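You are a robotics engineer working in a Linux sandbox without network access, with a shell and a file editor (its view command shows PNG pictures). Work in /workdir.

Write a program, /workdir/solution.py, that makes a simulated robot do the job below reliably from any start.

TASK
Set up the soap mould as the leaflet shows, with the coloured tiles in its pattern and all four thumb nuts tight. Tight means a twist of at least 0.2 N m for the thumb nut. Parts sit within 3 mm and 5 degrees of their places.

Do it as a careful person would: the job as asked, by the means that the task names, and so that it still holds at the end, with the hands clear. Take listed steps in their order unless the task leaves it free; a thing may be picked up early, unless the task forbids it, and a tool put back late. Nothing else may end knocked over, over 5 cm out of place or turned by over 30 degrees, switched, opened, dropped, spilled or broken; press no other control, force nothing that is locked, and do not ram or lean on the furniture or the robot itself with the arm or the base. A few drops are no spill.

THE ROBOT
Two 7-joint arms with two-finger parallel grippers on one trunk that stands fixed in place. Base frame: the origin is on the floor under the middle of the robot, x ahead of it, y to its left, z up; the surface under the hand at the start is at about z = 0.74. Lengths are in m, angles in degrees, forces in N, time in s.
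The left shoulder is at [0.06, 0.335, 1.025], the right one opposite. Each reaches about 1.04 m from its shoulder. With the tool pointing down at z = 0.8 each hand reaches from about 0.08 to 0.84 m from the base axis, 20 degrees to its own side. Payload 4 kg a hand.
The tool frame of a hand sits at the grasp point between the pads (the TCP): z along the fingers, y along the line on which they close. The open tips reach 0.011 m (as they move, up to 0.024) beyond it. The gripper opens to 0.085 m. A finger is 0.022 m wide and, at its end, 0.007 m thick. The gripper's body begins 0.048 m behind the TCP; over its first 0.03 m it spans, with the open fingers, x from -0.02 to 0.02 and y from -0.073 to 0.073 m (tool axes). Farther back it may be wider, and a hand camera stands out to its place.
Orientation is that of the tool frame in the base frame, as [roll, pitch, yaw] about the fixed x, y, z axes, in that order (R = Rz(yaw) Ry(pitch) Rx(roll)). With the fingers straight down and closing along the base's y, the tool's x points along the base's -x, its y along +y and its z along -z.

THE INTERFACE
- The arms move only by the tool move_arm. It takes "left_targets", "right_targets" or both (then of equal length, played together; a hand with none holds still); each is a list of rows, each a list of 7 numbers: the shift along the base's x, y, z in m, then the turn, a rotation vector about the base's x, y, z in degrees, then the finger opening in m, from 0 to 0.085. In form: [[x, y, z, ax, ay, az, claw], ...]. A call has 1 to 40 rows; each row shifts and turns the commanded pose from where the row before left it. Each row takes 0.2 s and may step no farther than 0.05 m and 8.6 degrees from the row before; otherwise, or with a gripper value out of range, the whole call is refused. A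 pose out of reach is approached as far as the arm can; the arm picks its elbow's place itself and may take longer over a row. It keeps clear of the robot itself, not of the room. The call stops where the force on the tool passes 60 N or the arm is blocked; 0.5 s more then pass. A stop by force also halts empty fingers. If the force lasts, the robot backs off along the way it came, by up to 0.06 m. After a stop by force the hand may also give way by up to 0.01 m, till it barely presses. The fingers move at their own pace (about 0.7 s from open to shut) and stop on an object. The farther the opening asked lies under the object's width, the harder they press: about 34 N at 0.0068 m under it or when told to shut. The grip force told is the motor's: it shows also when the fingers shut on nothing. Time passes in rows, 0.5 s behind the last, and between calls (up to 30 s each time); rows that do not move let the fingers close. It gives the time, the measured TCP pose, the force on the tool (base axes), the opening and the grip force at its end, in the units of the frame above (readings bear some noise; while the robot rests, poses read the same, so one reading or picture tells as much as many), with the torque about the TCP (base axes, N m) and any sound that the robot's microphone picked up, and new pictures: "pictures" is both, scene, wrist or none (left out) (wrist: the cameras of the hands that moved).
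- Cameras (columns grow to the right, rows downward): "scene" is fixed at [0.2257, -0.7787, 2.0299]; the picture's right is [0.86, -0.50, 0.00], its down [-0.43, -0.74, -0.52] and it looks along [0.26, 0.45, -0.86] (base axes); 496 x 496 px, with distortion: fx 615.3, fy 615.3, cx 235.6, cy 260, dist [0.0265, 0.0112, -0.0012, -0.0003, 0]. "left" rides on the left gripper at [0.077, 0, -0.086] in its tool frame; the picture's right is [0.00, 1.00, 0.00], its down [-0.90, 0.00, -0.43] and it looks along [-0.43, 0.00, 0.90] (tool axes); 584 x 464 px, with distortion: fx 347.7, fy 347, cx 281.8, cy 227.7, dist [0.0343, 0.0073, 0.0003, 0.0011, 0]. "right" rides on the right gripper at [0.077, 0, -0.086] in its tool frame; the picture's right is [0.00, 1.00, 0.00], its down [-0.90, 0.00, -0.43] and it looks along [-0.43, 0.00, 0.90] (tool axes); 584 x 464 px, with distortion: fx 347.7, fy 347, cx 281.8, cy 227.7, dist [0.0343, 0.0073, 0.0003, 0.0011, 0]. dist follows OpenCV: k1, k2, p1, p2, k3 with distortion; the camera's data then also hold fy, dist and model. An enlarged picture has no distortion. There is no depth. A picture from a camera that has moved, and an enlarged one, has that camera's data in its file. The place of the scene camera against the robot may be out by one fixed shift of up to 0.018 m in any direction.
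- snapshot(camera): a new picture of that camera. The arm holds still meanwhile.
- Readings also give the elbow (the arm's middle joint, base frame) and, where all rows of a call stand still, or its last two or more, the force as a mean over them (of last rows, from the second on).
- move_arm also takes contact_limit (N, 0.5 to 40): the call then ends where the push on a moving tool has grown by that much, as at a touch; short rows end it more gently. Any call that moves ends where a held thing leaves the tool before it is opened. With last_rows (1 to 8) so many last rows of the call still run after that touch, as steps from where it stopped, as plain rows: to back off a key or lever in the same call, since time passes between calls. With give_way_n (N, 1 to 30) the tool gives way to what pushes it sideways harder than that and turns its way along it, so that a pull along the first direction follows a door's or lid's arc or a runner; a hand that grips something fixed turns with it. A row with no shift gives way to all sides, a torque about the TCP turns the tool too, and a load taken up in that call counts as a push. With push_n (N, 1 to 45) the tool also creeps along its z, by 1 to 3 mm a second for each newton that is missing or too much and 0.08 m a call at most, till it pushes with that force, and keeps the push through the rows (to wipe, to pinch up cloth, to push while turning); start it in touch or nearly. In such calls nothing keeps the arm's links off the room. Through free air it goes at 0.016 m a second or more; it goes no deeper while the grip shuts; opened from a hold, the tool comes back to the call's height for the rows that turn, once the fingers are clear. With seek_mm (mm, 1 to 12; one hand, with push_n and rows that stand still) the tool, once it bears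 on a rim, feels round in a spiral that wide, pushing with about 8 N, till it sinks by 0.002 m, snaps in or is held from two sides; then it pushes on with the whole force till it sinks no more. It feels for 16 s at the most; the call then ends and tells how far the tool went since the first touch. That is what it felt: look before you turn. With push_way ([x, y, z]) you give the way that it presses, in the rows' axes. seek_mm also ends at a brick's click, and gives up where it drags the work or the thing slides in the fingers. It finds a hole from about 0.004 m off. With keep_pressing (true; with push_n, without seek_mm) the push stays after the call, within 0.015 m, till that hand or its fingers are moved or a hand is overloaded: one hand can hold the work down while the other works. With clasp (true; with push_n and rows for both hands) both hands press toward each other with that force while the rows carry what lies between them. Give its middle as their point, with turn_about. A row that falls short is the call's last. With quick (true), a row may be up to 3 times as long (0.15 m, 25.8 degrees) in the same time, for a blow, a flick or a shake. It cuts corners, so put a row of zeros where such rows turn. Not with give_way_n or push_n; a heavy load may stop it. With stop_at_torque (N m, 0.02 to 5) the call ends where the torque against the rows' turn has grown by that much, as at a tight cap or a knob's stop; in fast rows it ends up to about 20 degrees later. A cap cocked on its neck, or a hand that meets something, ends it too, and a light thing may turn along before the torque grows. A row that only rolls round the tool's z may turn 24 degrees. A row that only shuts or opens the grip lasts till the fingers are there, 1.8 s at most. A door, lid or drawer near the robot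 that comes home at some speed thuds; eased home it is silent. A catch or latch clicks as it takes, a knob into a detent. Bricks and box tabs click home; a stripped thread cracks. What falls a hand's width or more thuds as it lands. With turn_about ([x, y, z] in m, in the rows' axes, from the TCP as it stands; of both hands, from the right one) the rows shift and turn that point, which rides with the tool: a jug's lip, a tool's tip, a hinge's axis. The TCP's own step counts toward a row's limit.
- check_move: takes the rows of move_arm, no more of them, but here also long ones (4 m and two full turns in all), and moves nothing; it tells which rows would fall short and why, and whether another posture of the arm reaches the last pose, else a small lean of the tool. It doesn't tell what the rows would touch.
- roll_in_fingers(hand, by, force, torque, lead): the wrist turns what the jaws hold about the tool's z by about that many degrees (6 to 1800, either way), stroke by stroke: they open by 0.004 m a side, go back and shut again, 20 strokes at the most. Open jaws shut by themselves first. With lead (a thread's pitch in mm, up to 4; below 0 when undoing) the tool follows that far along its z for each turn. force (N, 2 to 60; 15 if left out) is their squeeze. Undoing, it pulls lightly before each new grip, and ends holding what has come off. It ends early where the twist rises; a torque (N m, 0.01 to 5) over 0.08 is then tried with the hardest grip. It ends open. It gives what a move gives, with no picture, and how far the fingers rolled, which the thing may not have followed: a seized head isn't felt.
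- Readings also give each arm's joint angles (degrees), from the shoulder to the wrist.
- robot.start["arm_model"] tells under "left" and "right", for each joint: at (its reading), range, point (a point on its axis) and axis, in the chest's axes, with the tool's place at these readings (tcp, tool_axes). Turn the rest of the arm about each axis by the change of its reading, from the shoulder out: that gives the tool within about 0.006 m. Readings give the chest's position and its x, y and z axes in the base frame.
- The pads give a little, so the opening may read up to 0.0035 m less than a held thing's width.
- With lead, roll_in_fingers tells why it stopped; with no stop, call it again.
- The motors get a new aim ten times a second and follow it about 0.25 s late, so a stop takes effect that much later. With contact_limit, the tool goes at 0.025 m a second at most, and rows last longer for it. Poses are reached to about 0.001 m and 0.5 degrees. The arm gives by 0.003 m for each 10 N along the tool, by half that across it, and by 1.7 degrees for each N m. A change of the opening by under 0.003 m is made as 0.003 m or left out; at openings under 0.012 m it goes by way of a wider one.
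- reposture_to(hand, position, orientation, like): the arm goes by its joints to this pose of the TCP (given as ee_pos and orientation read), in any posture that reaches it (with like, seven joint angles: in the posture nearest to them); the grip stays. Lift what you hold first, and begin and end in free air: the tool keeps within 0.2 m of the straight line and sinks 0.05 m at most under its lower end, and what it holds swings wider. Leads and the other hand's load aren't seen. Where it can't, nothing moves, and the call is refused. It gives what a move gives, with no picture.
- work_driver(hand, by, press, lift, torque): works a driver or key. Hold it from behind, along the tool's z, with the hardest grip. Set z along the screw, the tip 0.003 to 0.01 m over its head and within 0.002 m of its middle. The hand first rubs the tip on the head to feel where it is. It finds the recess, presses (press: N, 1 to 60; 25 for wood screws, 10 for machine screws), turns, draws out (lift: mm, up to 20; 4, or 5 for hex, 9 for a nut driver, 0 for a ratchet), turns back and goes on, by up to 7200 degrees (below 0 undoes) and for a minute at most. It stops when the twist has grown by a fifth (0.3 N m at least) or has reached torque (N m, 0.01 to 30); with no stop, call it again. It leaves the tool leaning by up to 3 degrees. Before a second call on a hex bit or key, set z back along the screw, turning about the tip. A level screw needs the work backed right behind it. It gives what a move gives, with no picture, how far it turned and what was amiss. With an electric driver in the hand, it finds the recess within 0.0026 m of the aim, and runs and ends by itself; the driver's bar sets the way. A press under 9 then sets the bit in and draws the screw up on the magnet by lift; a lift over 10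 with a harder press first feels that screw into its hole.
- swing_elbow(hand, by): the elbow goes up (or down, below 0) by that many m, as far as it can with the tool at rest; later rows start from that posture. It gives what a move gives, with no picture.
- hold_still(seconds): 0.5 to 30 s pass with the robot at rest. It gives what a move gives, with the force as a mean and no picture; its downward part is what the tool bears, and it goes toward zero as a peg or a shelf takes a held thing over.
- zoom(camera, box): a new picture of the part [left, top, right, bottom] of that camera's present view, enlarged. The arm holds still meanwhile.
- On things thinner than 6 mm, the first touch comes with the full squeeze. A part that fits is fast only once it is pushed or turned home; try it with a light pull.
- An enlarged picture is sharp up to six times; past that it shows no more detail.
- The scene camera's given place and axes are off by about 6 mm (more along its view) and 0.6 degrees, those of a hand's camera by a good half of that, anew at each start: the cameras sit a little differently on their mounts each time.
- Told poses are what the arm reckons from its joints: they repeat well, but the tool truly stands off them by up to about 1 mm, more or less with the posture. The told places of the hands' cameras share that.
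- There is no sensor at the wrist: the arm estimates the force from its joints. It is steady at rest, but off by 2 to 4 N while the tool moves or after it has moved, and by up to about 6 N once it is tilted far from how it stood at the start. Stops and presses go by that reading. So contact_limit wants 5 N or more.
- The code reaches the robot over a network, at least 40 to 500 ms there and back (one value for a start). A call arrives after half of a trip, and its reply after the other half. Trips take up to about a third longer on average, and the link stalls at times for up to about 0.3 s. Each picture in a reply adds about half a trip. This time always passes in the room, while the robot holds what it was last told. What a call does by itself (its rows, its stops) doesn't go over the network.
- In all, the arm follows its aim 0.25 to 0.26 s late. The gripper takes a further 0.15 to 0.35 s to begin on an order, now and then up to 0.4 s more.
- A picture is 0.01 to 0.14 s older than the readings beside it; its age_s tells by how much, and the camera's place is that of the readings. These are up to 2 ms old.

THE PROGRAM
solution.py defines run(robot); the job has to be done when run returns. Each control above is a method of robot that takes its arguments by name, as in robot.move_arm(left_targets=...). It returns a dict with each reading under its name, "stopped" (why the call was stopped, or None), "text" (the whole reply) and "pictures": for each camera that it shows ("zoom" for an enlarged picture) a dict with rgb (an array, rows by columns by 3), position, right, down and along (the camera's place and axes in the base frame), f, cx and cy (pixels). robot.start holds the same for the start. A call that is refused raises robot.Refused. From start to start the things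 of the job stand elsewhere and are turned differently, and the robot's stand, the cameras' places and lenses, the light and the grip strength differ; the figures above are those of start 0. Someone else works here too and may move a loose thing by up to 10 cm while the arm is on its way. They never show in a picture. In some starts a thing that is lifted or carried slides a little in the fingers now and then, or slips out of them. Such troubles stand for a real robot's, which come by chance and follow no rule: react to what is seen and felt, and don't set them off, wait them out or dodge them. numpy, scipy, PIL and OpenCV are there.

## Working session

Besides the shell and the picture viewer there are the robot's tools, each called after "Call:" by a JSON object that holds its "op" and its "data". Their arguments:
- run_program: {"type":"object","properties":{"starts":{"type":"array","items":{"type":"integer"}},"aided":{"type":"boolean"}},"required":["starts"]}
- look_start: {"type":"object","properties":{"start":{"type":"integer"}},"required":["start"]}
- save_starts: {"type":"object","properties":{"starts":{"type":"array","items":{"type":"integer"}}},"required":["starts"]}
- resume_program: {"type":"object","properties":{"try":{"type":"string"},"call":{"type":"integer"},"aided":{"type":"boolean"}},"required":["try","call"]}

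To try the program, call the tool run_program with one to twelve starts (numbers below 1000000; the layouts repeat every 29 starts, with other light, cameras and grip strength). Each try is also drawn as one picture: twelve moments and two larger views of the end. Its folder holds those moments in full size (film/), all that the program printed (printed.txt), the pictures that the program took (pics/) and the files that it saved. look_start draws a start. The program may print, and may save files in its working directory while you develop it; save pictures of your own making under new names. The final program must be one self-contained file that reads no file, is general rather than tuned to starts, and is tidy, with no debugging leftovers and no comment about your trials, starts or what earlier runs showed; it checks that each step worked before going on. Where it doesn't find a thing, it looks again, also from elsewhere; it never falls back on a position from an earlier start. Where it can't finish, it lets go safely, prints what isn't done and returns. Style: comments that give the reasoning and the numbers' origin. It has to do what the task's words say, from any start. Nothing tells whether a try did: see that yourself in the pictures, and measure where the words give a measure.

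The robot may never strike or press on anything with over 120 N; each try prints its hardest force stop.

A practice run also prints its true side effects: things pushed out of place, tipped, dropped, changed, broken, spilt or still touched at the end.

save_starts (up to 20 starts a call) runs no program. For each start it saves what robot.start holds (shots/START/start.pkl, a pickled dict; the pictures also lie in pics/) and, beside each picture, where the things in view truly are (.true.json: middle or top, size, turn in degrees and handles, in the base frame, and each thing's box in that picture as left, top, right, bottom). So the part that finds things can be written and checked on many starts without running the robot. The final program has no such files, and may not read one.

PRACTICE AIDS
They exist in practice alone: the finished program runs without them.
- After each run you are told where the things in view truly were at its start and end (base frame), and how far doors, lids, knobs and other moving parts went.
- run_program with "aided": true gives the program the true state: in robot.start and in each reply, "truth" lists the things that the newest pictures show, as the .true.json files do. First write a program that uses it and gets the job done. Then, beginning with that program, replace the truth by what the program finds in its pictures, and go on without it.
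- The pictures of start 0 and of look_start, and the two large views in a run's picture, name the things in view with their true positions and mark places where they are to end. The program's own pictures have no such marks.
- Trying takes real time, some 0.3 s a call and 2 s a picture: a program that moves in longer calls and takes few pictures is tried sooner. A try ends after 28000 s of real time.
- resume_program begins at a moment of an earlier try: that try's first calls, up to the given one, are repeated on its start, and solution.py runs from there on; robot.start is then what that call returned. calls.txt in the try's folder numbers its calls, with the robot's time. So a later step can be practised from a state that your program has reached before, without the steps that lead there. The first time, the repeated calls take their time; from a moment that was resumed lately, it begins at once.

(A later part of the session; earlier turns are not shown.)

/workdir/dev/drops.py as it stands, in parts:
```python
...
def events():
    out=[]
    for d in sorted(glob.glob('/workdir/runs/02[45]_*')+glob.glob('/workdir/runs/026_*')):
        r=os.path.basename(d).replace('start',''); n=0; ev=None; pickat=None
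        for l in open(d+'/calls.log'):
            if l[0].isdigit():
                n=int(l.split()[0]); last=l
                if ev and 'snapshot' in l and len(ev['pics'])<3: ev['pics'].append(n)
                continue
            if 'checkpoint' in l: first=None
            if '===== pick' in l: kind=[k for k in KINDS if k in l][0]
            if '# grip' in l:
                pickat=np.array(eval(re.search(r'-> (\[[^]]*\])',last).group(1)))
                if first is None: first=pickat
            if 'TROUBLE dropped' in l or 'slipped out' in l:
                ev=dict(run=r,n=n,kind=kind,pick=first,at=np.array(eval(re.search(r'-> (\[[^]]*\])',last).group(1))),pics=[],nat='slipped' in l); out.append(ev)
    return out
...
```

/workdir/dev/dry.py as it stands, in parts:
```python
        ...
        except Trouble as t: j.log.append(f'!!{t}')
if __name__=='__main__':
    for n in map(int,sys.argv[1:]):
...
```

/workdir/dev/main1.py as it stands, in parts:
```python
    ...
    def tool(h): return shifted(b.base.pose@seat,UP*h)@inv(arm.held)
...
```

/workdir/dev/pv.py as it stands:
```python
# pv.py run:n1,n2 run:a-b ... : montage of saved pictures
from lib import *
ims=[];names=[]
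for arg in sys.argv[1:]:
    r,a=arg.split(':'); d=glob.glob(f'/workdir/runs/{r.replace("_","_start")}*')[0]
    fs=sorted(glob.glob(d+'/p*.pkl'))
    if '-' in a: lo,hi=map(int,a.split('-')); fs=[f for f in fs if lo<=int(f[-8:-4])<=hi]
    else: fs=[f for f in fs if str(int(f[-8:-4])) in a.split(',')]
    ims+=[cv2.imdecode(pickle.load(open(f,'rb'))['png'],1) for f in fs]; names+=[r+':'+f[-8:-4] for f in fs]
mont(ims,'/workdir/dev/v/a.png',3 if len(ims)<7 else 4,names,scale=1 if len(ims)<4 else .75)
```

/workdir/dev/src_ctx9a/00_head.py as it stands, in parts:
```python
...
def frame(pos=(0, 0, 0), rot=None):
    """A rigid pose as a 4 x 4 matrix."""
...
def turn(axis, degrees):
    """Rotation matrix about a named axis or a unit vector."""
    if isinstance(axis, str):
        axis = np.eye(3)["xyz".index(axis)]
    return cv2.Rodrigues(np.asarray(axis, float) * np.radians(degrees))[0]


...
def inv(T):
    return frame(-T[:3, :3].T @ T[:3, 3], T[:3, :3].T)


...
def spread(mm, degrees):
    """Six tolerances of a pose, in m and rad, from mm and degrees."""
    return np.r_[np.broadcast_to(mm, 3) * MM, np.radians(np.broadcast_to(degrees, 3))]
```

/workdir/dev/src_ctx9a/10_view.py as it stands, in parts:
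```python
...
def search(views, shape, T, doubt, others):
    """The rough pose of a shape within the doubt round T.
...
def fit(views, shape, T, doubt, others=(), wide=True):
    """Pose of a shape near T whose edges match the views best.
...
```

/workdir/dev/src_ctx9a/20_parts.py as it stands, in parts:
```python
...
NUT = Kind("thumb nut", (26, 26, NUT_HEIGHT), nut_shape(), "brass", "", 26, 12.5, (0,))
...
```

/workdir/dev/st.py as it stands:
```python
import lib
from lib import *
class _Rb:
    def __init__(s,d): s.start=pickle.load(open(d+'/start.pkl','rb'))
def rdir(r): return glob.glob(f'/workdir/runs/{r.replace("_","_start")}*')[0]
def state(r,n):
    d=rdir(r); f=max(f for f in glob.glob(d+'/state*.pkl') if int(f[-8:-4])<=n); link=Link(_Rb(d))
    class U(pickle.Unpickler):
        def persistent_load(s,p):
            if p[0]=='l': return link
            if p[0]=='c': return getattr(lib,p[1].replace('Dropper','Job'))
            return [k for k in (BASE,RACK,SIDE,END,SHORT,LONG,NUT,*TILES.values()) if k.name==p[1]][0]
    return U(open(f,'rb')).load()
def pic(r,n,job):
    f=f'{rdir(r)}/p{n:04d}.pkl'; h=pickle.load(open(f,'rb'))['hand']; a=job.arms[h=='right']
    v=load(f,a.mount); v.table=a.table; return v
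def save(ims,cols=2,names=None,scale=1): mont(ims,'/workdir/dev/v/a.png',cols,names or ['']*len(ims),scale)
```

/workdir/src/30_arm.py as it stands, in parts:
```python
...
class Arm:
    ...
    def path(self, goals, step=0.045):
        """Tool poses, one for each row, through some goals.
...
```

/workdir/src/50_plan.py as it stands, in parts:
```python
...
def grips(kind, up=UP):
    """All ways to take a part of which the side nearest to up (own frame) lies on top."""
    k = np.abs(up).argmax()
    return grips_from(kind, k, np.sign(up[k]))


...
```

View /workdir/runs/030_start133/film.png

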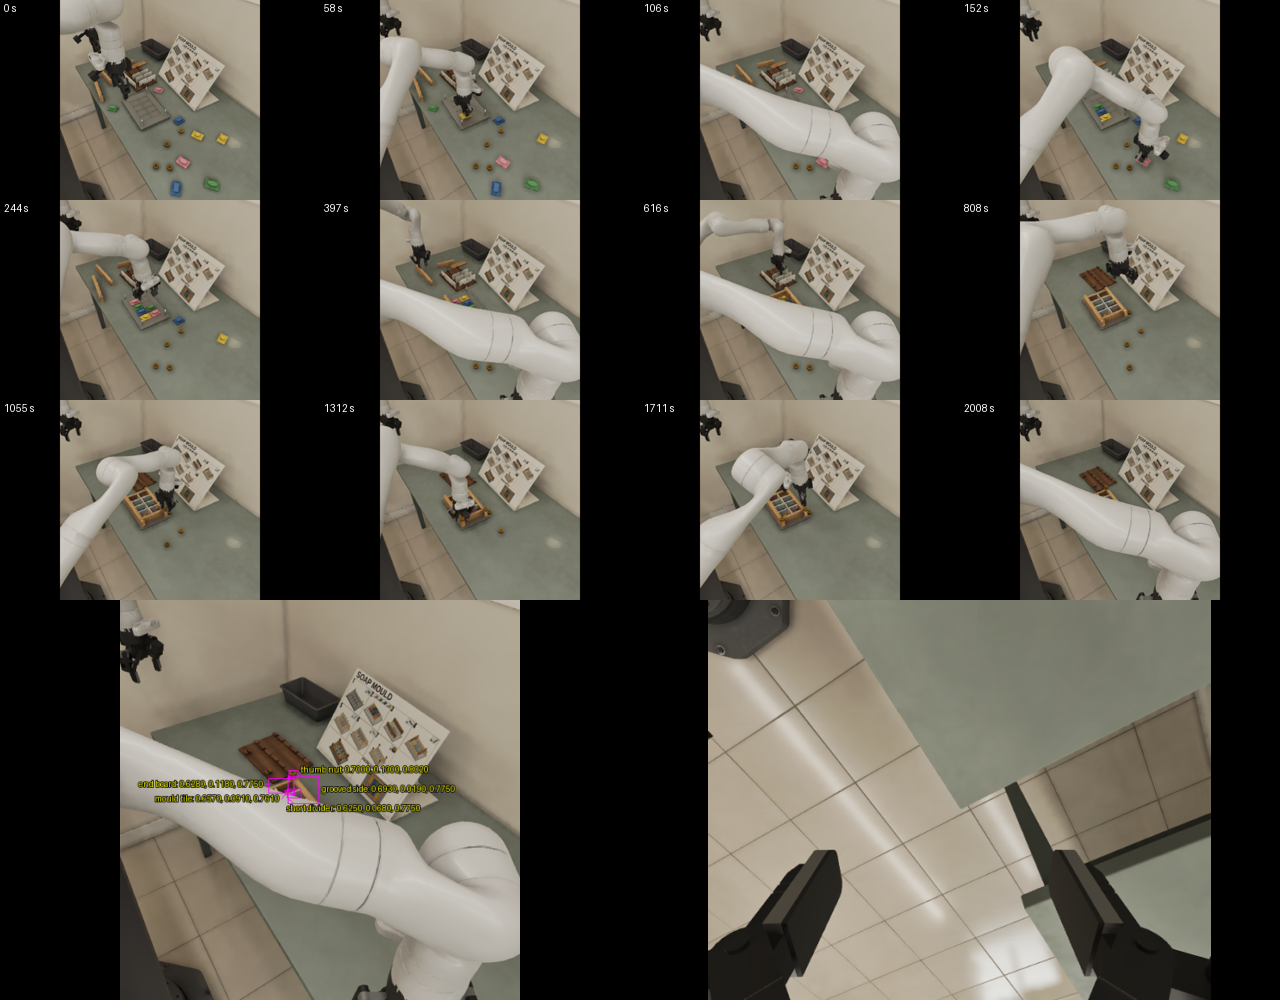

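```bash
cd /workdir/dev && ./lg 030_133 380 403 160 | grep -v "flips\|elbow\|snapshot"; python pv.py 030_133:385-418
```

```text
380 t=763.7 {left: 18} -> [0.4498, 0.6001, 0.9997] [-180.0, 0.1, -60.0] F[-0.3, 0.0, -2.1] w0.0853 g0.1 
381 t=766.5 {right: 11} -> [0.4799, -0.3195, 0.8581] [-179.9, 0.0, -5.9] F[-0.1, -1.0, 0.2] w0.0396 g0.0 
   # sight [-0.51, 0.45, 0.0, 0.0, 0.0, 0.0] [0.96]
383 t=768.3 {right: 4} -> [0.4809, -0.3204, 0.802] [-179.9, -0.1, -5.9] F[0.0, -2.2, 0.7] w0.0396 g0.0 
384 t=770.4 {right: 1, contact_limit: 10} -> [0.48, -0.3196, 0.7662] [-179.9, 0.0, -5.9] F[0.9, 0.7, -0.4] w0.0396 g0.0  
385 t=771.8 {right: 1} -> [0.4802, -0.3197, 0.7664] [-179.9, 0.0, -5.9] F[0.9, 0.8, 0.0] w0.026 g41.9 
   # grip 0.026 [-0.16, 0.24, 0.01, 0.1, 0.0, 0.06]
386 t=773.0 {right: 3} -> [0.4802, -0.3192, 0.7864] [-179.9, -0.1, -5.9] F[1.4, 1.2, -1.3] w0.026 g41.3  
387 t=776.6 {right: 14} -> [0.6918, -0.089, 0.8615] [179.8, 0.1, 27.7] F[0.1, -0.1, 0.3] w0.0252 g42.2 
   # in hand [0.0, -0.0, -11.64, 0.0, 0.0, 0.0] 0.8955
   # base [-2.06, 0.31, -0.09, 0.0, 0.0, -0.09] 0.9542 589
389 t=778.1 {right: 2} -> [0.6908, -0.0918, 0.8568] [179.8, 0.1, 27.7] F[-0.1, 0.6, -0.2] w0.0252 g41.9  
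390 t=779.2 {right: 2} -> [0.6916, -0.0904, 0.8568] [-179.9, -0.3, 27.7] F[-0.1, 0.5, -1.3] w0.0252 g41.6  
391 t=780.3 {right: 2} -> [0.6914, -0.0903, 0.8566] [-179.9, -0.3, 27.7] F[-0.1, 0.6, -1.3] w0.0252 g41.7  
392 t=781.4 {right: 2} -> [0.6901, -0.0911, 0.8562] [-179.8, 0.4, 27.7] F[0.6, -0.9, 0.2] w0.0252 g41.6  
393 t=784.8 {right: 14, contact_limit: 7} -> [0.6905, -0.0912, 0.8352] [-179.8, 0.4, 27.7] F[0.5, -0.9, 0.2] w0.0252 g41.9  
   # in hand [0.0, 0.0, -2.75, 0.0, 0.0, 0.0] 0.8529
   # nut at -0.2835 [-0.47, -0.18, 0.28, 0.2, -0.4, -0.07]
395 t=786.4 {right: 1} -> [0.6906, -0.0911, 0.8356] [-179.8, 0.4, 27.7] F[0.4, -0.7, 0.7] w0.036 g0.0 
396 t=787.7 {right: 3} -> [0.6903, -0.091, 0.8962] [-179.8, 0.0, 27.7] F[1.4, -1.0, 0.0] w0.036 g0.0  
   # ===== tighten right
397 t=789.1 {right: 3} -> [0.6907, -0.0909, 0.8576] [179.9, 0.3, 27.7] F[-1.6, 0.2, -2.2] w0.04 g0.0 
   # base [0.34, 1.09, -0.96, 0.0, 0.0, -0.2] 0.9745 510
399 t=790.9 {right: 3} -> [0.6906, -0.0918, 0.8566] [-179.8, -0.2, 27.2] F[-0.2, 0.6, -0.1] w0.04 g0.1 
400 t=793.0 {right: 1, contact_limit: 10} -> [0.6893, -0.0904, 0.8205] [-179.8, -0.1, 27.2] F[-0.9, 1.6, 1.0] w0.04 g0.0  
401 t=794.6 {right: 1} -> [0.6898, -0.0913, 0.8208] [-179.9, -0.1, 27.1] F[0.7, -0.7, 1.1] w0.0056 g40.3 
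   # grip 0.0056 [-0.07, 0.4, 0.31, 0.1, 0.1, 0.33]
402 t=796.1 {right: 1} -> [0.689, -0.0908, 0.821] [-179.9, -0.1, 27.1] F[0.9, 1.4, -0.4] w0.04 g0.0 
403 t=797.2 {right: 2} -> [0.6891, -0.0903, 0.8813] [-179.9, -0.1, 27.1] F[-1.3, 0.4, -1.7] w0.04 g0.0  
   # TROUBLE the thumb nut could not be gripped: it is not between the fingers
```

View /workdir/dev/v/a.png

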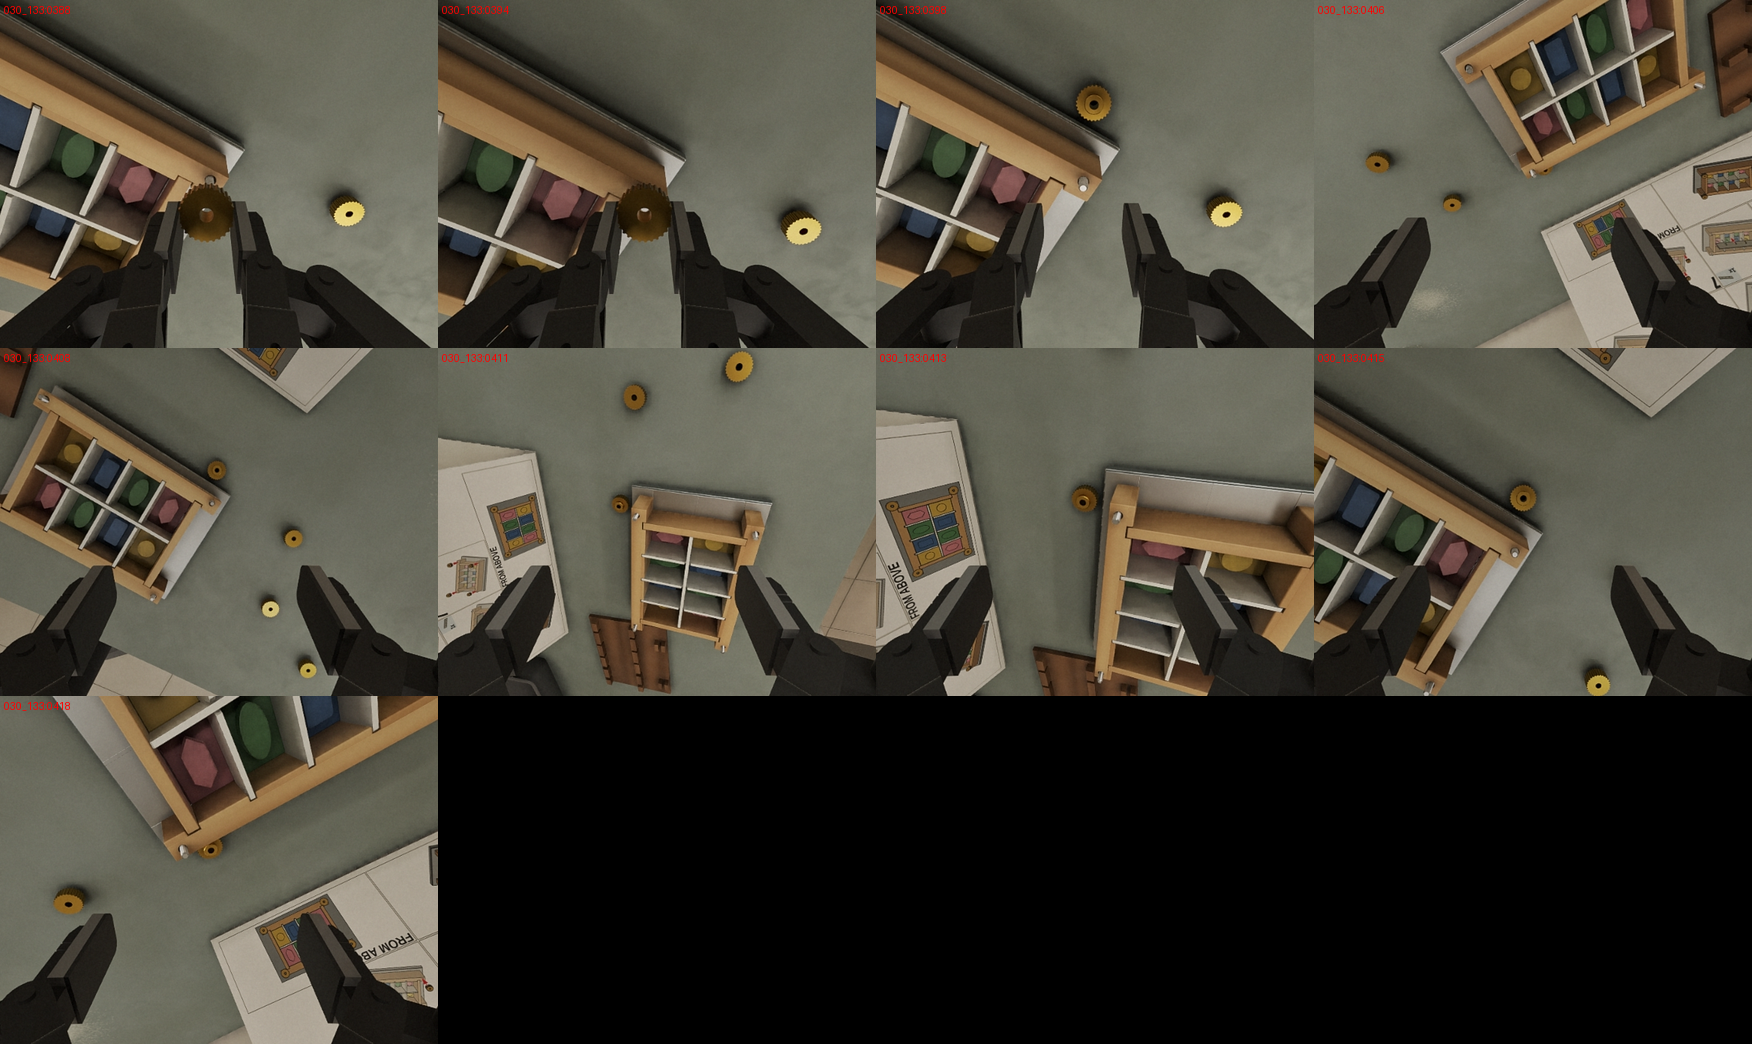

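```bash
cd /workdir/dev && export OMP_NUM_THREADS=1; cat > t_nut.py <<'E'
from st import *
import re
def cases(pat):
    for d in sorted(glob.glob('/workdir/runs/'+pat)):
        r=os.path.basename(d).replace('start',''); L=open(d+'/calls.log').read().split('\n'); n=0; nut=False; first=False
        for i,l in enumerate(L):
            if l[:1].isdigit(): n=int(l.split()[0])
            if '===== pick' in l: nut='thumb' in l; first=True
            if nut and first and '# in hand' in l:
                first=False; yield r,n,l
if __name__=='__main__':
    ims=[];names=[]
    for r,n,l in cases('0[23][0-46]_*'):
        z=eval(re.search(r'(\[.*\])',l).group(1))[2]
        if abs(z)>2.6 or (r=='030_133' and n<440):
            try: job=state(r,n)
            except Exception: continue
            v=pic(r,n,job); print(r,n,l.strip(),v.opening)
            ims.append(cv2.resize(v.rgb[210:360,200:360].astype(np.uint8),None,fx=2,fy=2)); names.append(f'{r}:{n} {z}')
    save(ims[-16:],4,names[-16:])
E
python t_nut.py
```

```text
020_35 455 # in hand [-1.74, -0.91, -2.95, 0.0, 0.0, 0.0] 0.9706 0.0256
021_53 648 # in hand [-1.98, -1.09, -2.7, 0.0, 0.0, 0.0] 0.9841 0.0251
024_57 497 # in hand [-0.9, 1.57, -3.03, 0.0, 0.0, 0.0] 1.0 0.0254
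030_131 642 # in hand [0.0, 0.0, 4.07, 0.0, 0.0, 0.0] 1.0 0.0248
030_133 388 # in hand [0.0, -0.0, -11.64, 0.0, 0.0, 0.0] 0.8955 0.0252
030_133 426 # in hand [0.0, 0.0, 0.08, 0.0, 0.0, 0.0] 1.0 0.0252
```

View /workdir/dev/v/a.png

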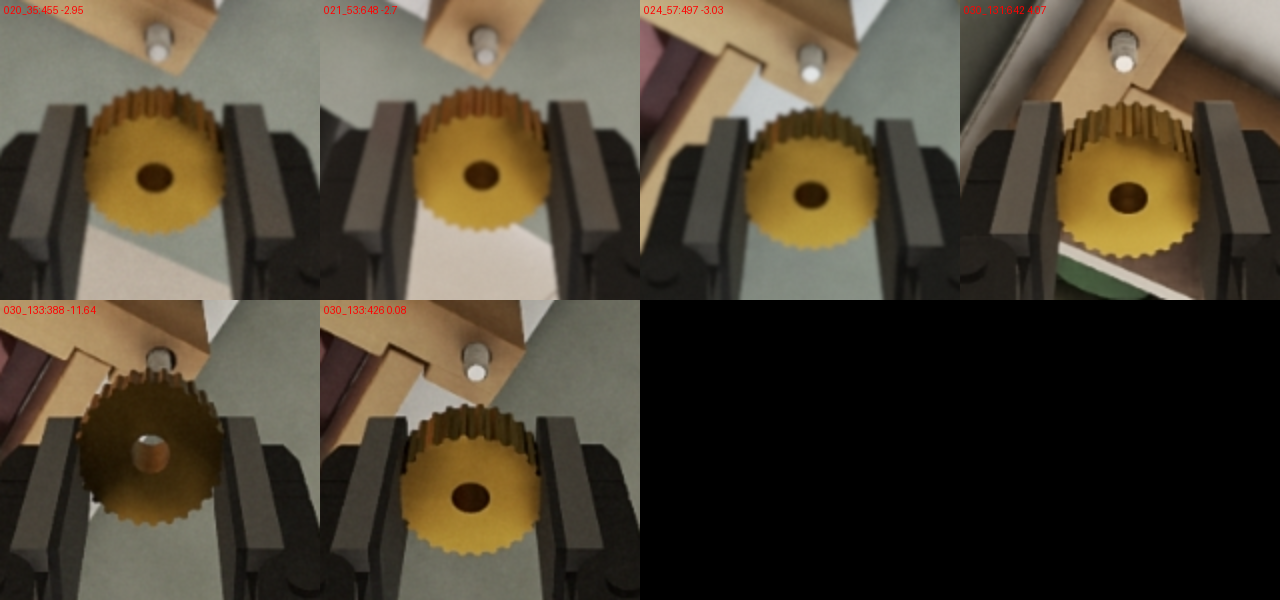

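```bash
cd /workdir/dev && export OMP_NUM_THREADS=1; for f in ../runs/0[23][0-46]_*/calls.log; do awk -v r=$(basename $(dirname $f)) '/contact_limit.: 7/{t=($0~/stopped in row/)} /push_n/{t="seek"} /# nut at/{print r,t,$4}' $f; done > v/nutat.txt; awk '{k=$2; n[k]++; if(!(k in lo)||$3<lo[k])lo[k]=$3; if($3>hi[k])hi[k]=$3} END{for(k in n)print k,n[k],lo[k],hi[k]}' v/nutat.txt; awk '$3<4||$3>7.5' v/nutat.txt | tr '\n' ';'; echo; cat > t_nut2.py <<'E'
from t_nut import *
out=[]
for r,n,l in cases('0[23][0246]_*'):
    try: job=state(r,n)
    except Exception: continue
    if r<'024': continue
    v=pic(r,n,job); g=[g for g in grips(NUT) if g.lean==0 and g.proper][0]
    T=v.tool@inv(g.tool); pivot=inv(g.tool)@frame((0,0,.01))
    res=[]
    for tilt in (0,20,-20,40,-40):
        P=v.tool@frame(pivot[:3,3]); T0=P@frame(rot=turn('y',tilt))@inv(P)@T
        # own axes: y along the closing line
        k=np.degrees(np.arctan2(*(T0[:3,:3].T@v.tool[:3,1])[[0,1]]*(-1,1))); T0=T0@frame(rot=turn('z',k))
        for d in (spread((6,.5,8),(0,8,0)),spread((3,.5,3),(0,4,0))):
            T0,share,count=fit([v],NUT.shape,T0,d)
        a=np.degrees(np.arcsin(T0[:3,2]@v.tool[:3,0]))
        res.append((round(share,2),count,round(a)))
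    out.append((r,n,res))
for o in out:
    best=max(o[2],key=lambda x:x[1]*(x[0]-.5))
    if abs(best[2])>4 or o[2][0][0]<.95: print(o)
print(len(out),np.percentile([o[2][0][2] for o in out],[0,5,50,95,100]))
E
python t_nut2.py | cut -c1-170; sed -n '/^def fit/,/^def snug/p' ../src/10_view.py
```

```text
seek 11 5.35 7.31
0 15 -0.2835 6.54
1 37 5.34 10.34
026_start102 1 9.99;030_start108 1 9.91;030_start108 1 9.7;030_start110 1 9.87;030_start116 1 10.22;030_start116 1 9.79;030_start117 1 10.08;030_start118 1 10.34;030_start119 1 10.28;030_start120 1 9.25;030_start133 0 -0.2835;030_start136 1 9.19;
('024_64', 370, [(0.94, 66, 1), (0.95, 66, 0), (0.94, 66, 3), (0.87, 75, -48), (0.82, 66, 40)])
('024_64', 427, [(1.0, 66, 0), (1.0, 66, 0), (1.0, 66, 2), (0.95, 74, -48), (0.85, 68, 43)])
('024_68', 525, [(1.0, 66, 1), (0.98, 66, -4), (1.0, 67, 6), (0.82, 77, -48), (0.91, 68, 42)])
('030_118', 495, [(1.0, 63, 0), (1.0, 63, -2), (1.0, 66, 5), (0.84, 75, -48), (0.9, 62, 42)])
('030_120', 452, [(0.98, 63, -1), (0.98, 65, -1), (1.0, 66, 5), (0.79, 73, -49), (0.81, 64, 41)])
('030_133', 388, [(0.97, 65, 15), (0.85, 71, -19), (0.97, 66, 17), (0.83, 75, -50), (0.86, 66, 38)])
96 [-1. -1.  0.  2. 15.]
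def fit(views, shape, T, doubt, others=(), wide=True):
    """Pose of a shape near T whose edges match the views best.

    doubt: how far each of the six pose values (own axes) may be off; 0 holds it fixed.
    wide: search all of that range first. Returns the pose, the share of its shown edge
    points that lie on an edge of the picture, and the count of those points."""
    start, free = T, np.flatnonzero(doubt > 0)
    if wide:
        T = search(views, shape, T, doubt, others)
    for windows in ((3.0, 2.0, 1.5), (1.5, 1.0, 1.0)):
        probes = [p for p in (Probe(v, shape, T, others, 8) for v in views) if len(p.P)]
        if not probes:
            return start, 0.0, 0
        J = np.concatenate([p.slopes(T) for p in probes])[:, free] * doubt[free]
        for window in windows:
            now = [p.offsets(T) for p in probes]
            found = [p.peaks(e, window) for p, e in zip(probes, now)]
            miss = np.concatenate([f[0] - e for f, e in zip(found, now)])
            clear = np.concatenate([f[1] for f in found])
            # Errors of neighbouring points go together: they count as 2 px each.
            w = clear / (1 + (miss / window) ** 2) ** 2 / 2.0 ** 2
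            off = gap(start, T)[free] / doubt[free]
            d = np.zeros(6)
            d[free] = doubt[free] * np.linalg.solve((J.T * w) @ J + np.eye(len(free)),
                                                    (J.T * w) @ miss - off)
            T = T @ nudge(d)
    return T, float(np.mean((np.abs(miss) < shape.slack) & (clear > 0.15))), len(miss)


def snugness(views, shape, T, others):
```

```bash
cd /workdir/dev && for s in 109 110 131; do for n in $(awk '/^[0-9]/{n=$1} /does not go in/{print n}' ../runs/030_start$s/calls.log); do echo "== $s $n"; ./lg 030_$s $((n-14)) $n 200 | grep "# land\|# swept\|# bottom\|=====\|# base\|# grip\|TROUB" | tail -7; done; done; grep -h "# bottom" ../runs/030_*/calls.log | awk '{printf "%s ", $4}' | tr ' ' '\n' | sort -n | awk '{a[NR]=$1} END{print NR, a[1],a[int(NR/2)],a[int(NR*.9)],a[NR-6],a[NR-5],a[NR-4],a[NR]}'
```

```text
== 109 172
   # grip 0.0201 [-0.24, 0.18, -1.02, 0.01, -0.0, 0.06]
   # base [0.42, 0.97, 0.56, 0.0, 0.0, 0.21] 0.9517 1015
   # land False -3.33 [0.3, 0.0, -1.3]
   # swept -4.9 -0.0889 [-0.5, 1.0, -1.2]
   # bottom True 32.8 [0.3, 1.7, -1.3]
   # TROUBLE the grooved side does not go in
== 110 264
   # ===== pick end board left 0 True 0.01
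   # grip 0.0101 [-0.39, -0.57, 0.04, -0.1, 0.4, 0.25]
   # base [1.02, -0.9, -0.03, 0.0, 0.0, -0.1] 0.9459 1295
   # land True 7.9 [0.8, -0.9, 4.0]
   # swept 6.91 3.0 [0.2, 1.2, 4.4]
   # bottom True 23.8 [4.4, 0.5, 0.6]
   # TROUBLE the end board does not go in
== 131 212
   # grip 0.02 [-0.24, -0.27, 0.3, -0.2, 0.0, -0.33]
   # base [0.13, 0.09, 0.55, 0.0, 0.0, 0.0] 0.9587 1162
   # land False -3.0 [1.4, -0.8, -1.0]
   # swept -4.3 0.9818 [1.5, -1.2, -0.5]
   # bottom True 10.6 [1.2, -1.6, 0.2]
   # TROUBLE the grooved side does not go in
== 131 266
   # ===== pick end board left 0 True 0.01
   # grip 0.01 [0.12, 0.25, -0.06, 0.1, 0.0, 0.21]
   # base [-0.23, 0.12, 0.25, 0.0, 0.0, 0.19] 0.9298 1239
   # land False 0.0999 [-0.4, -1.5, 4.9]
   # swept -0.5978 5.0 [1.6, -1.4, 6.6]
   # bottom True 38.5 [1.3, -2.3, -1.1]
   # TROUBLE the end board does not go in
== 131 420
   # grip 0.004 [0.45, -0.08, -0.28, 0.2, 0.1, -0.23]
   # base [0.35, 0.03, 1.54, 0.0, 0.0, -0.09] 0.897 1058
   # land False -3.24 [-0.5, -2.3, 0.4]
   # swept -4.94 -0.5193 [1.3, -2.4, 0.2]
   # bottom True 16.04 [1.8, -2.4, 1.1]
   # TROUBLE the long divider does not go in
101 -0.7883 0.3 1.84 5.48 5.6 10.6 38.5
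```

```bash
cd /workdir && ls src dev && wc -l src/*.py
```

```text
dev:
Tb.pkl
base0.py
cache
cal.pkl
cal.py
collect.py
data.py
drops.py
dry.py
dry2.py
e1.py
e2.py
e3.py
e4.py
e5.py
ed.py
ev
fix_r0.npy
geo.py
gt.py
harness.py
ins.py
lg
lib.py
liftstat.py
main1.py
main2.py
main3.py
main4.py
main5.py
main6.py
main7.py
main8.py
mk
mont.py
old60.py
old60b.py
ov.py
pv.py
src_ctx7a
src_ctx8a
src_ctx9a
st.py
stats.py
stats2.py
sum.py
t1.py
t2.py
t_42.py
t_56.py
t_a.py
t_base.py
t_bias.py
t_c64.py
t_cal.py
t_cal2.py
t_cal3.py
t_card.py
t_cls.py
t_col.py
t_div.py
t_drop.py
t_fb.py
t_find.py
t_fing.py
t_fing2.py
t_geo.py
t_geo2.py
t_gh.py
t_inh.py
t_inh2.py
t_insp.py
t_knurl.py
t_loc.py
t_locv.py
t_nut.py
t_nut2.py
t_nutr.py
t_nutv.py
t_ortho.py
t_q7.py
t_rack.py
t_s73.py
t_scene.py
t_seat.py
t_sight.py
t_tile.py
t_white.py
t_wood.py
v

src:
00_head.py
10_view.py
15_find.py
20_parts.py
25_leaflet.py
30_arm.py
40_scene.py
50_plan.py
60_hands.py
70_job.py
    83 src/00_head.py
   311 src/10_view.py
   131 src/15_find.py
   186 src/20_parts.py
    63 src/25_leaflet.py
   293 src/30_arm.py
   236 src/40_scene.py
   294 src/50_plan.py
   256 src/60_hands.py
   415 src/70_job.py
  2268 total
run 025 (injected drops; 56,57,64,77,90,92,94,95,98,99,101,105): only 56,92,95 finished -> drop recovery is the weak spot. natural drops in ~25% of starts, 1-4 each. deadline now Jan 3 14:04
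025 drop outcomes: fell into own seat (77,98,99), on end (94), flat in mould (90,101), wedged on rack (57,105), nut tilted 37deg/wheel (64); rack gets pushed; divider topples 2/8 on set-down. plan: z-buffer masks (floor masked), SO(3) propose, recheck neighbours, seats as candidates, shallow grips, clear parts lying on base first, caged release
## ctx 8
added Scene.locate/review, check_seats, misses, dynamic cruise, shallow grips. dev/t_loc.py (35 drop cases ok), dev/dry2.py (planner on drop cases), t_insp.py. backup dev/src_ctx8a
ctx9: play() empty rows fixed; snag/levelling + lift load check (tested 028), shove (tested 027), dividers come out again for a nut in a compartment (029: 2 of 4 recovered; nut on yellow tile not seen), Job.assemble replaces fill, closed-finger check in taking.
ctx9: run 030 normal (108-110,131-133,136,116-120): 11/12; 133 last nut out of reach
```

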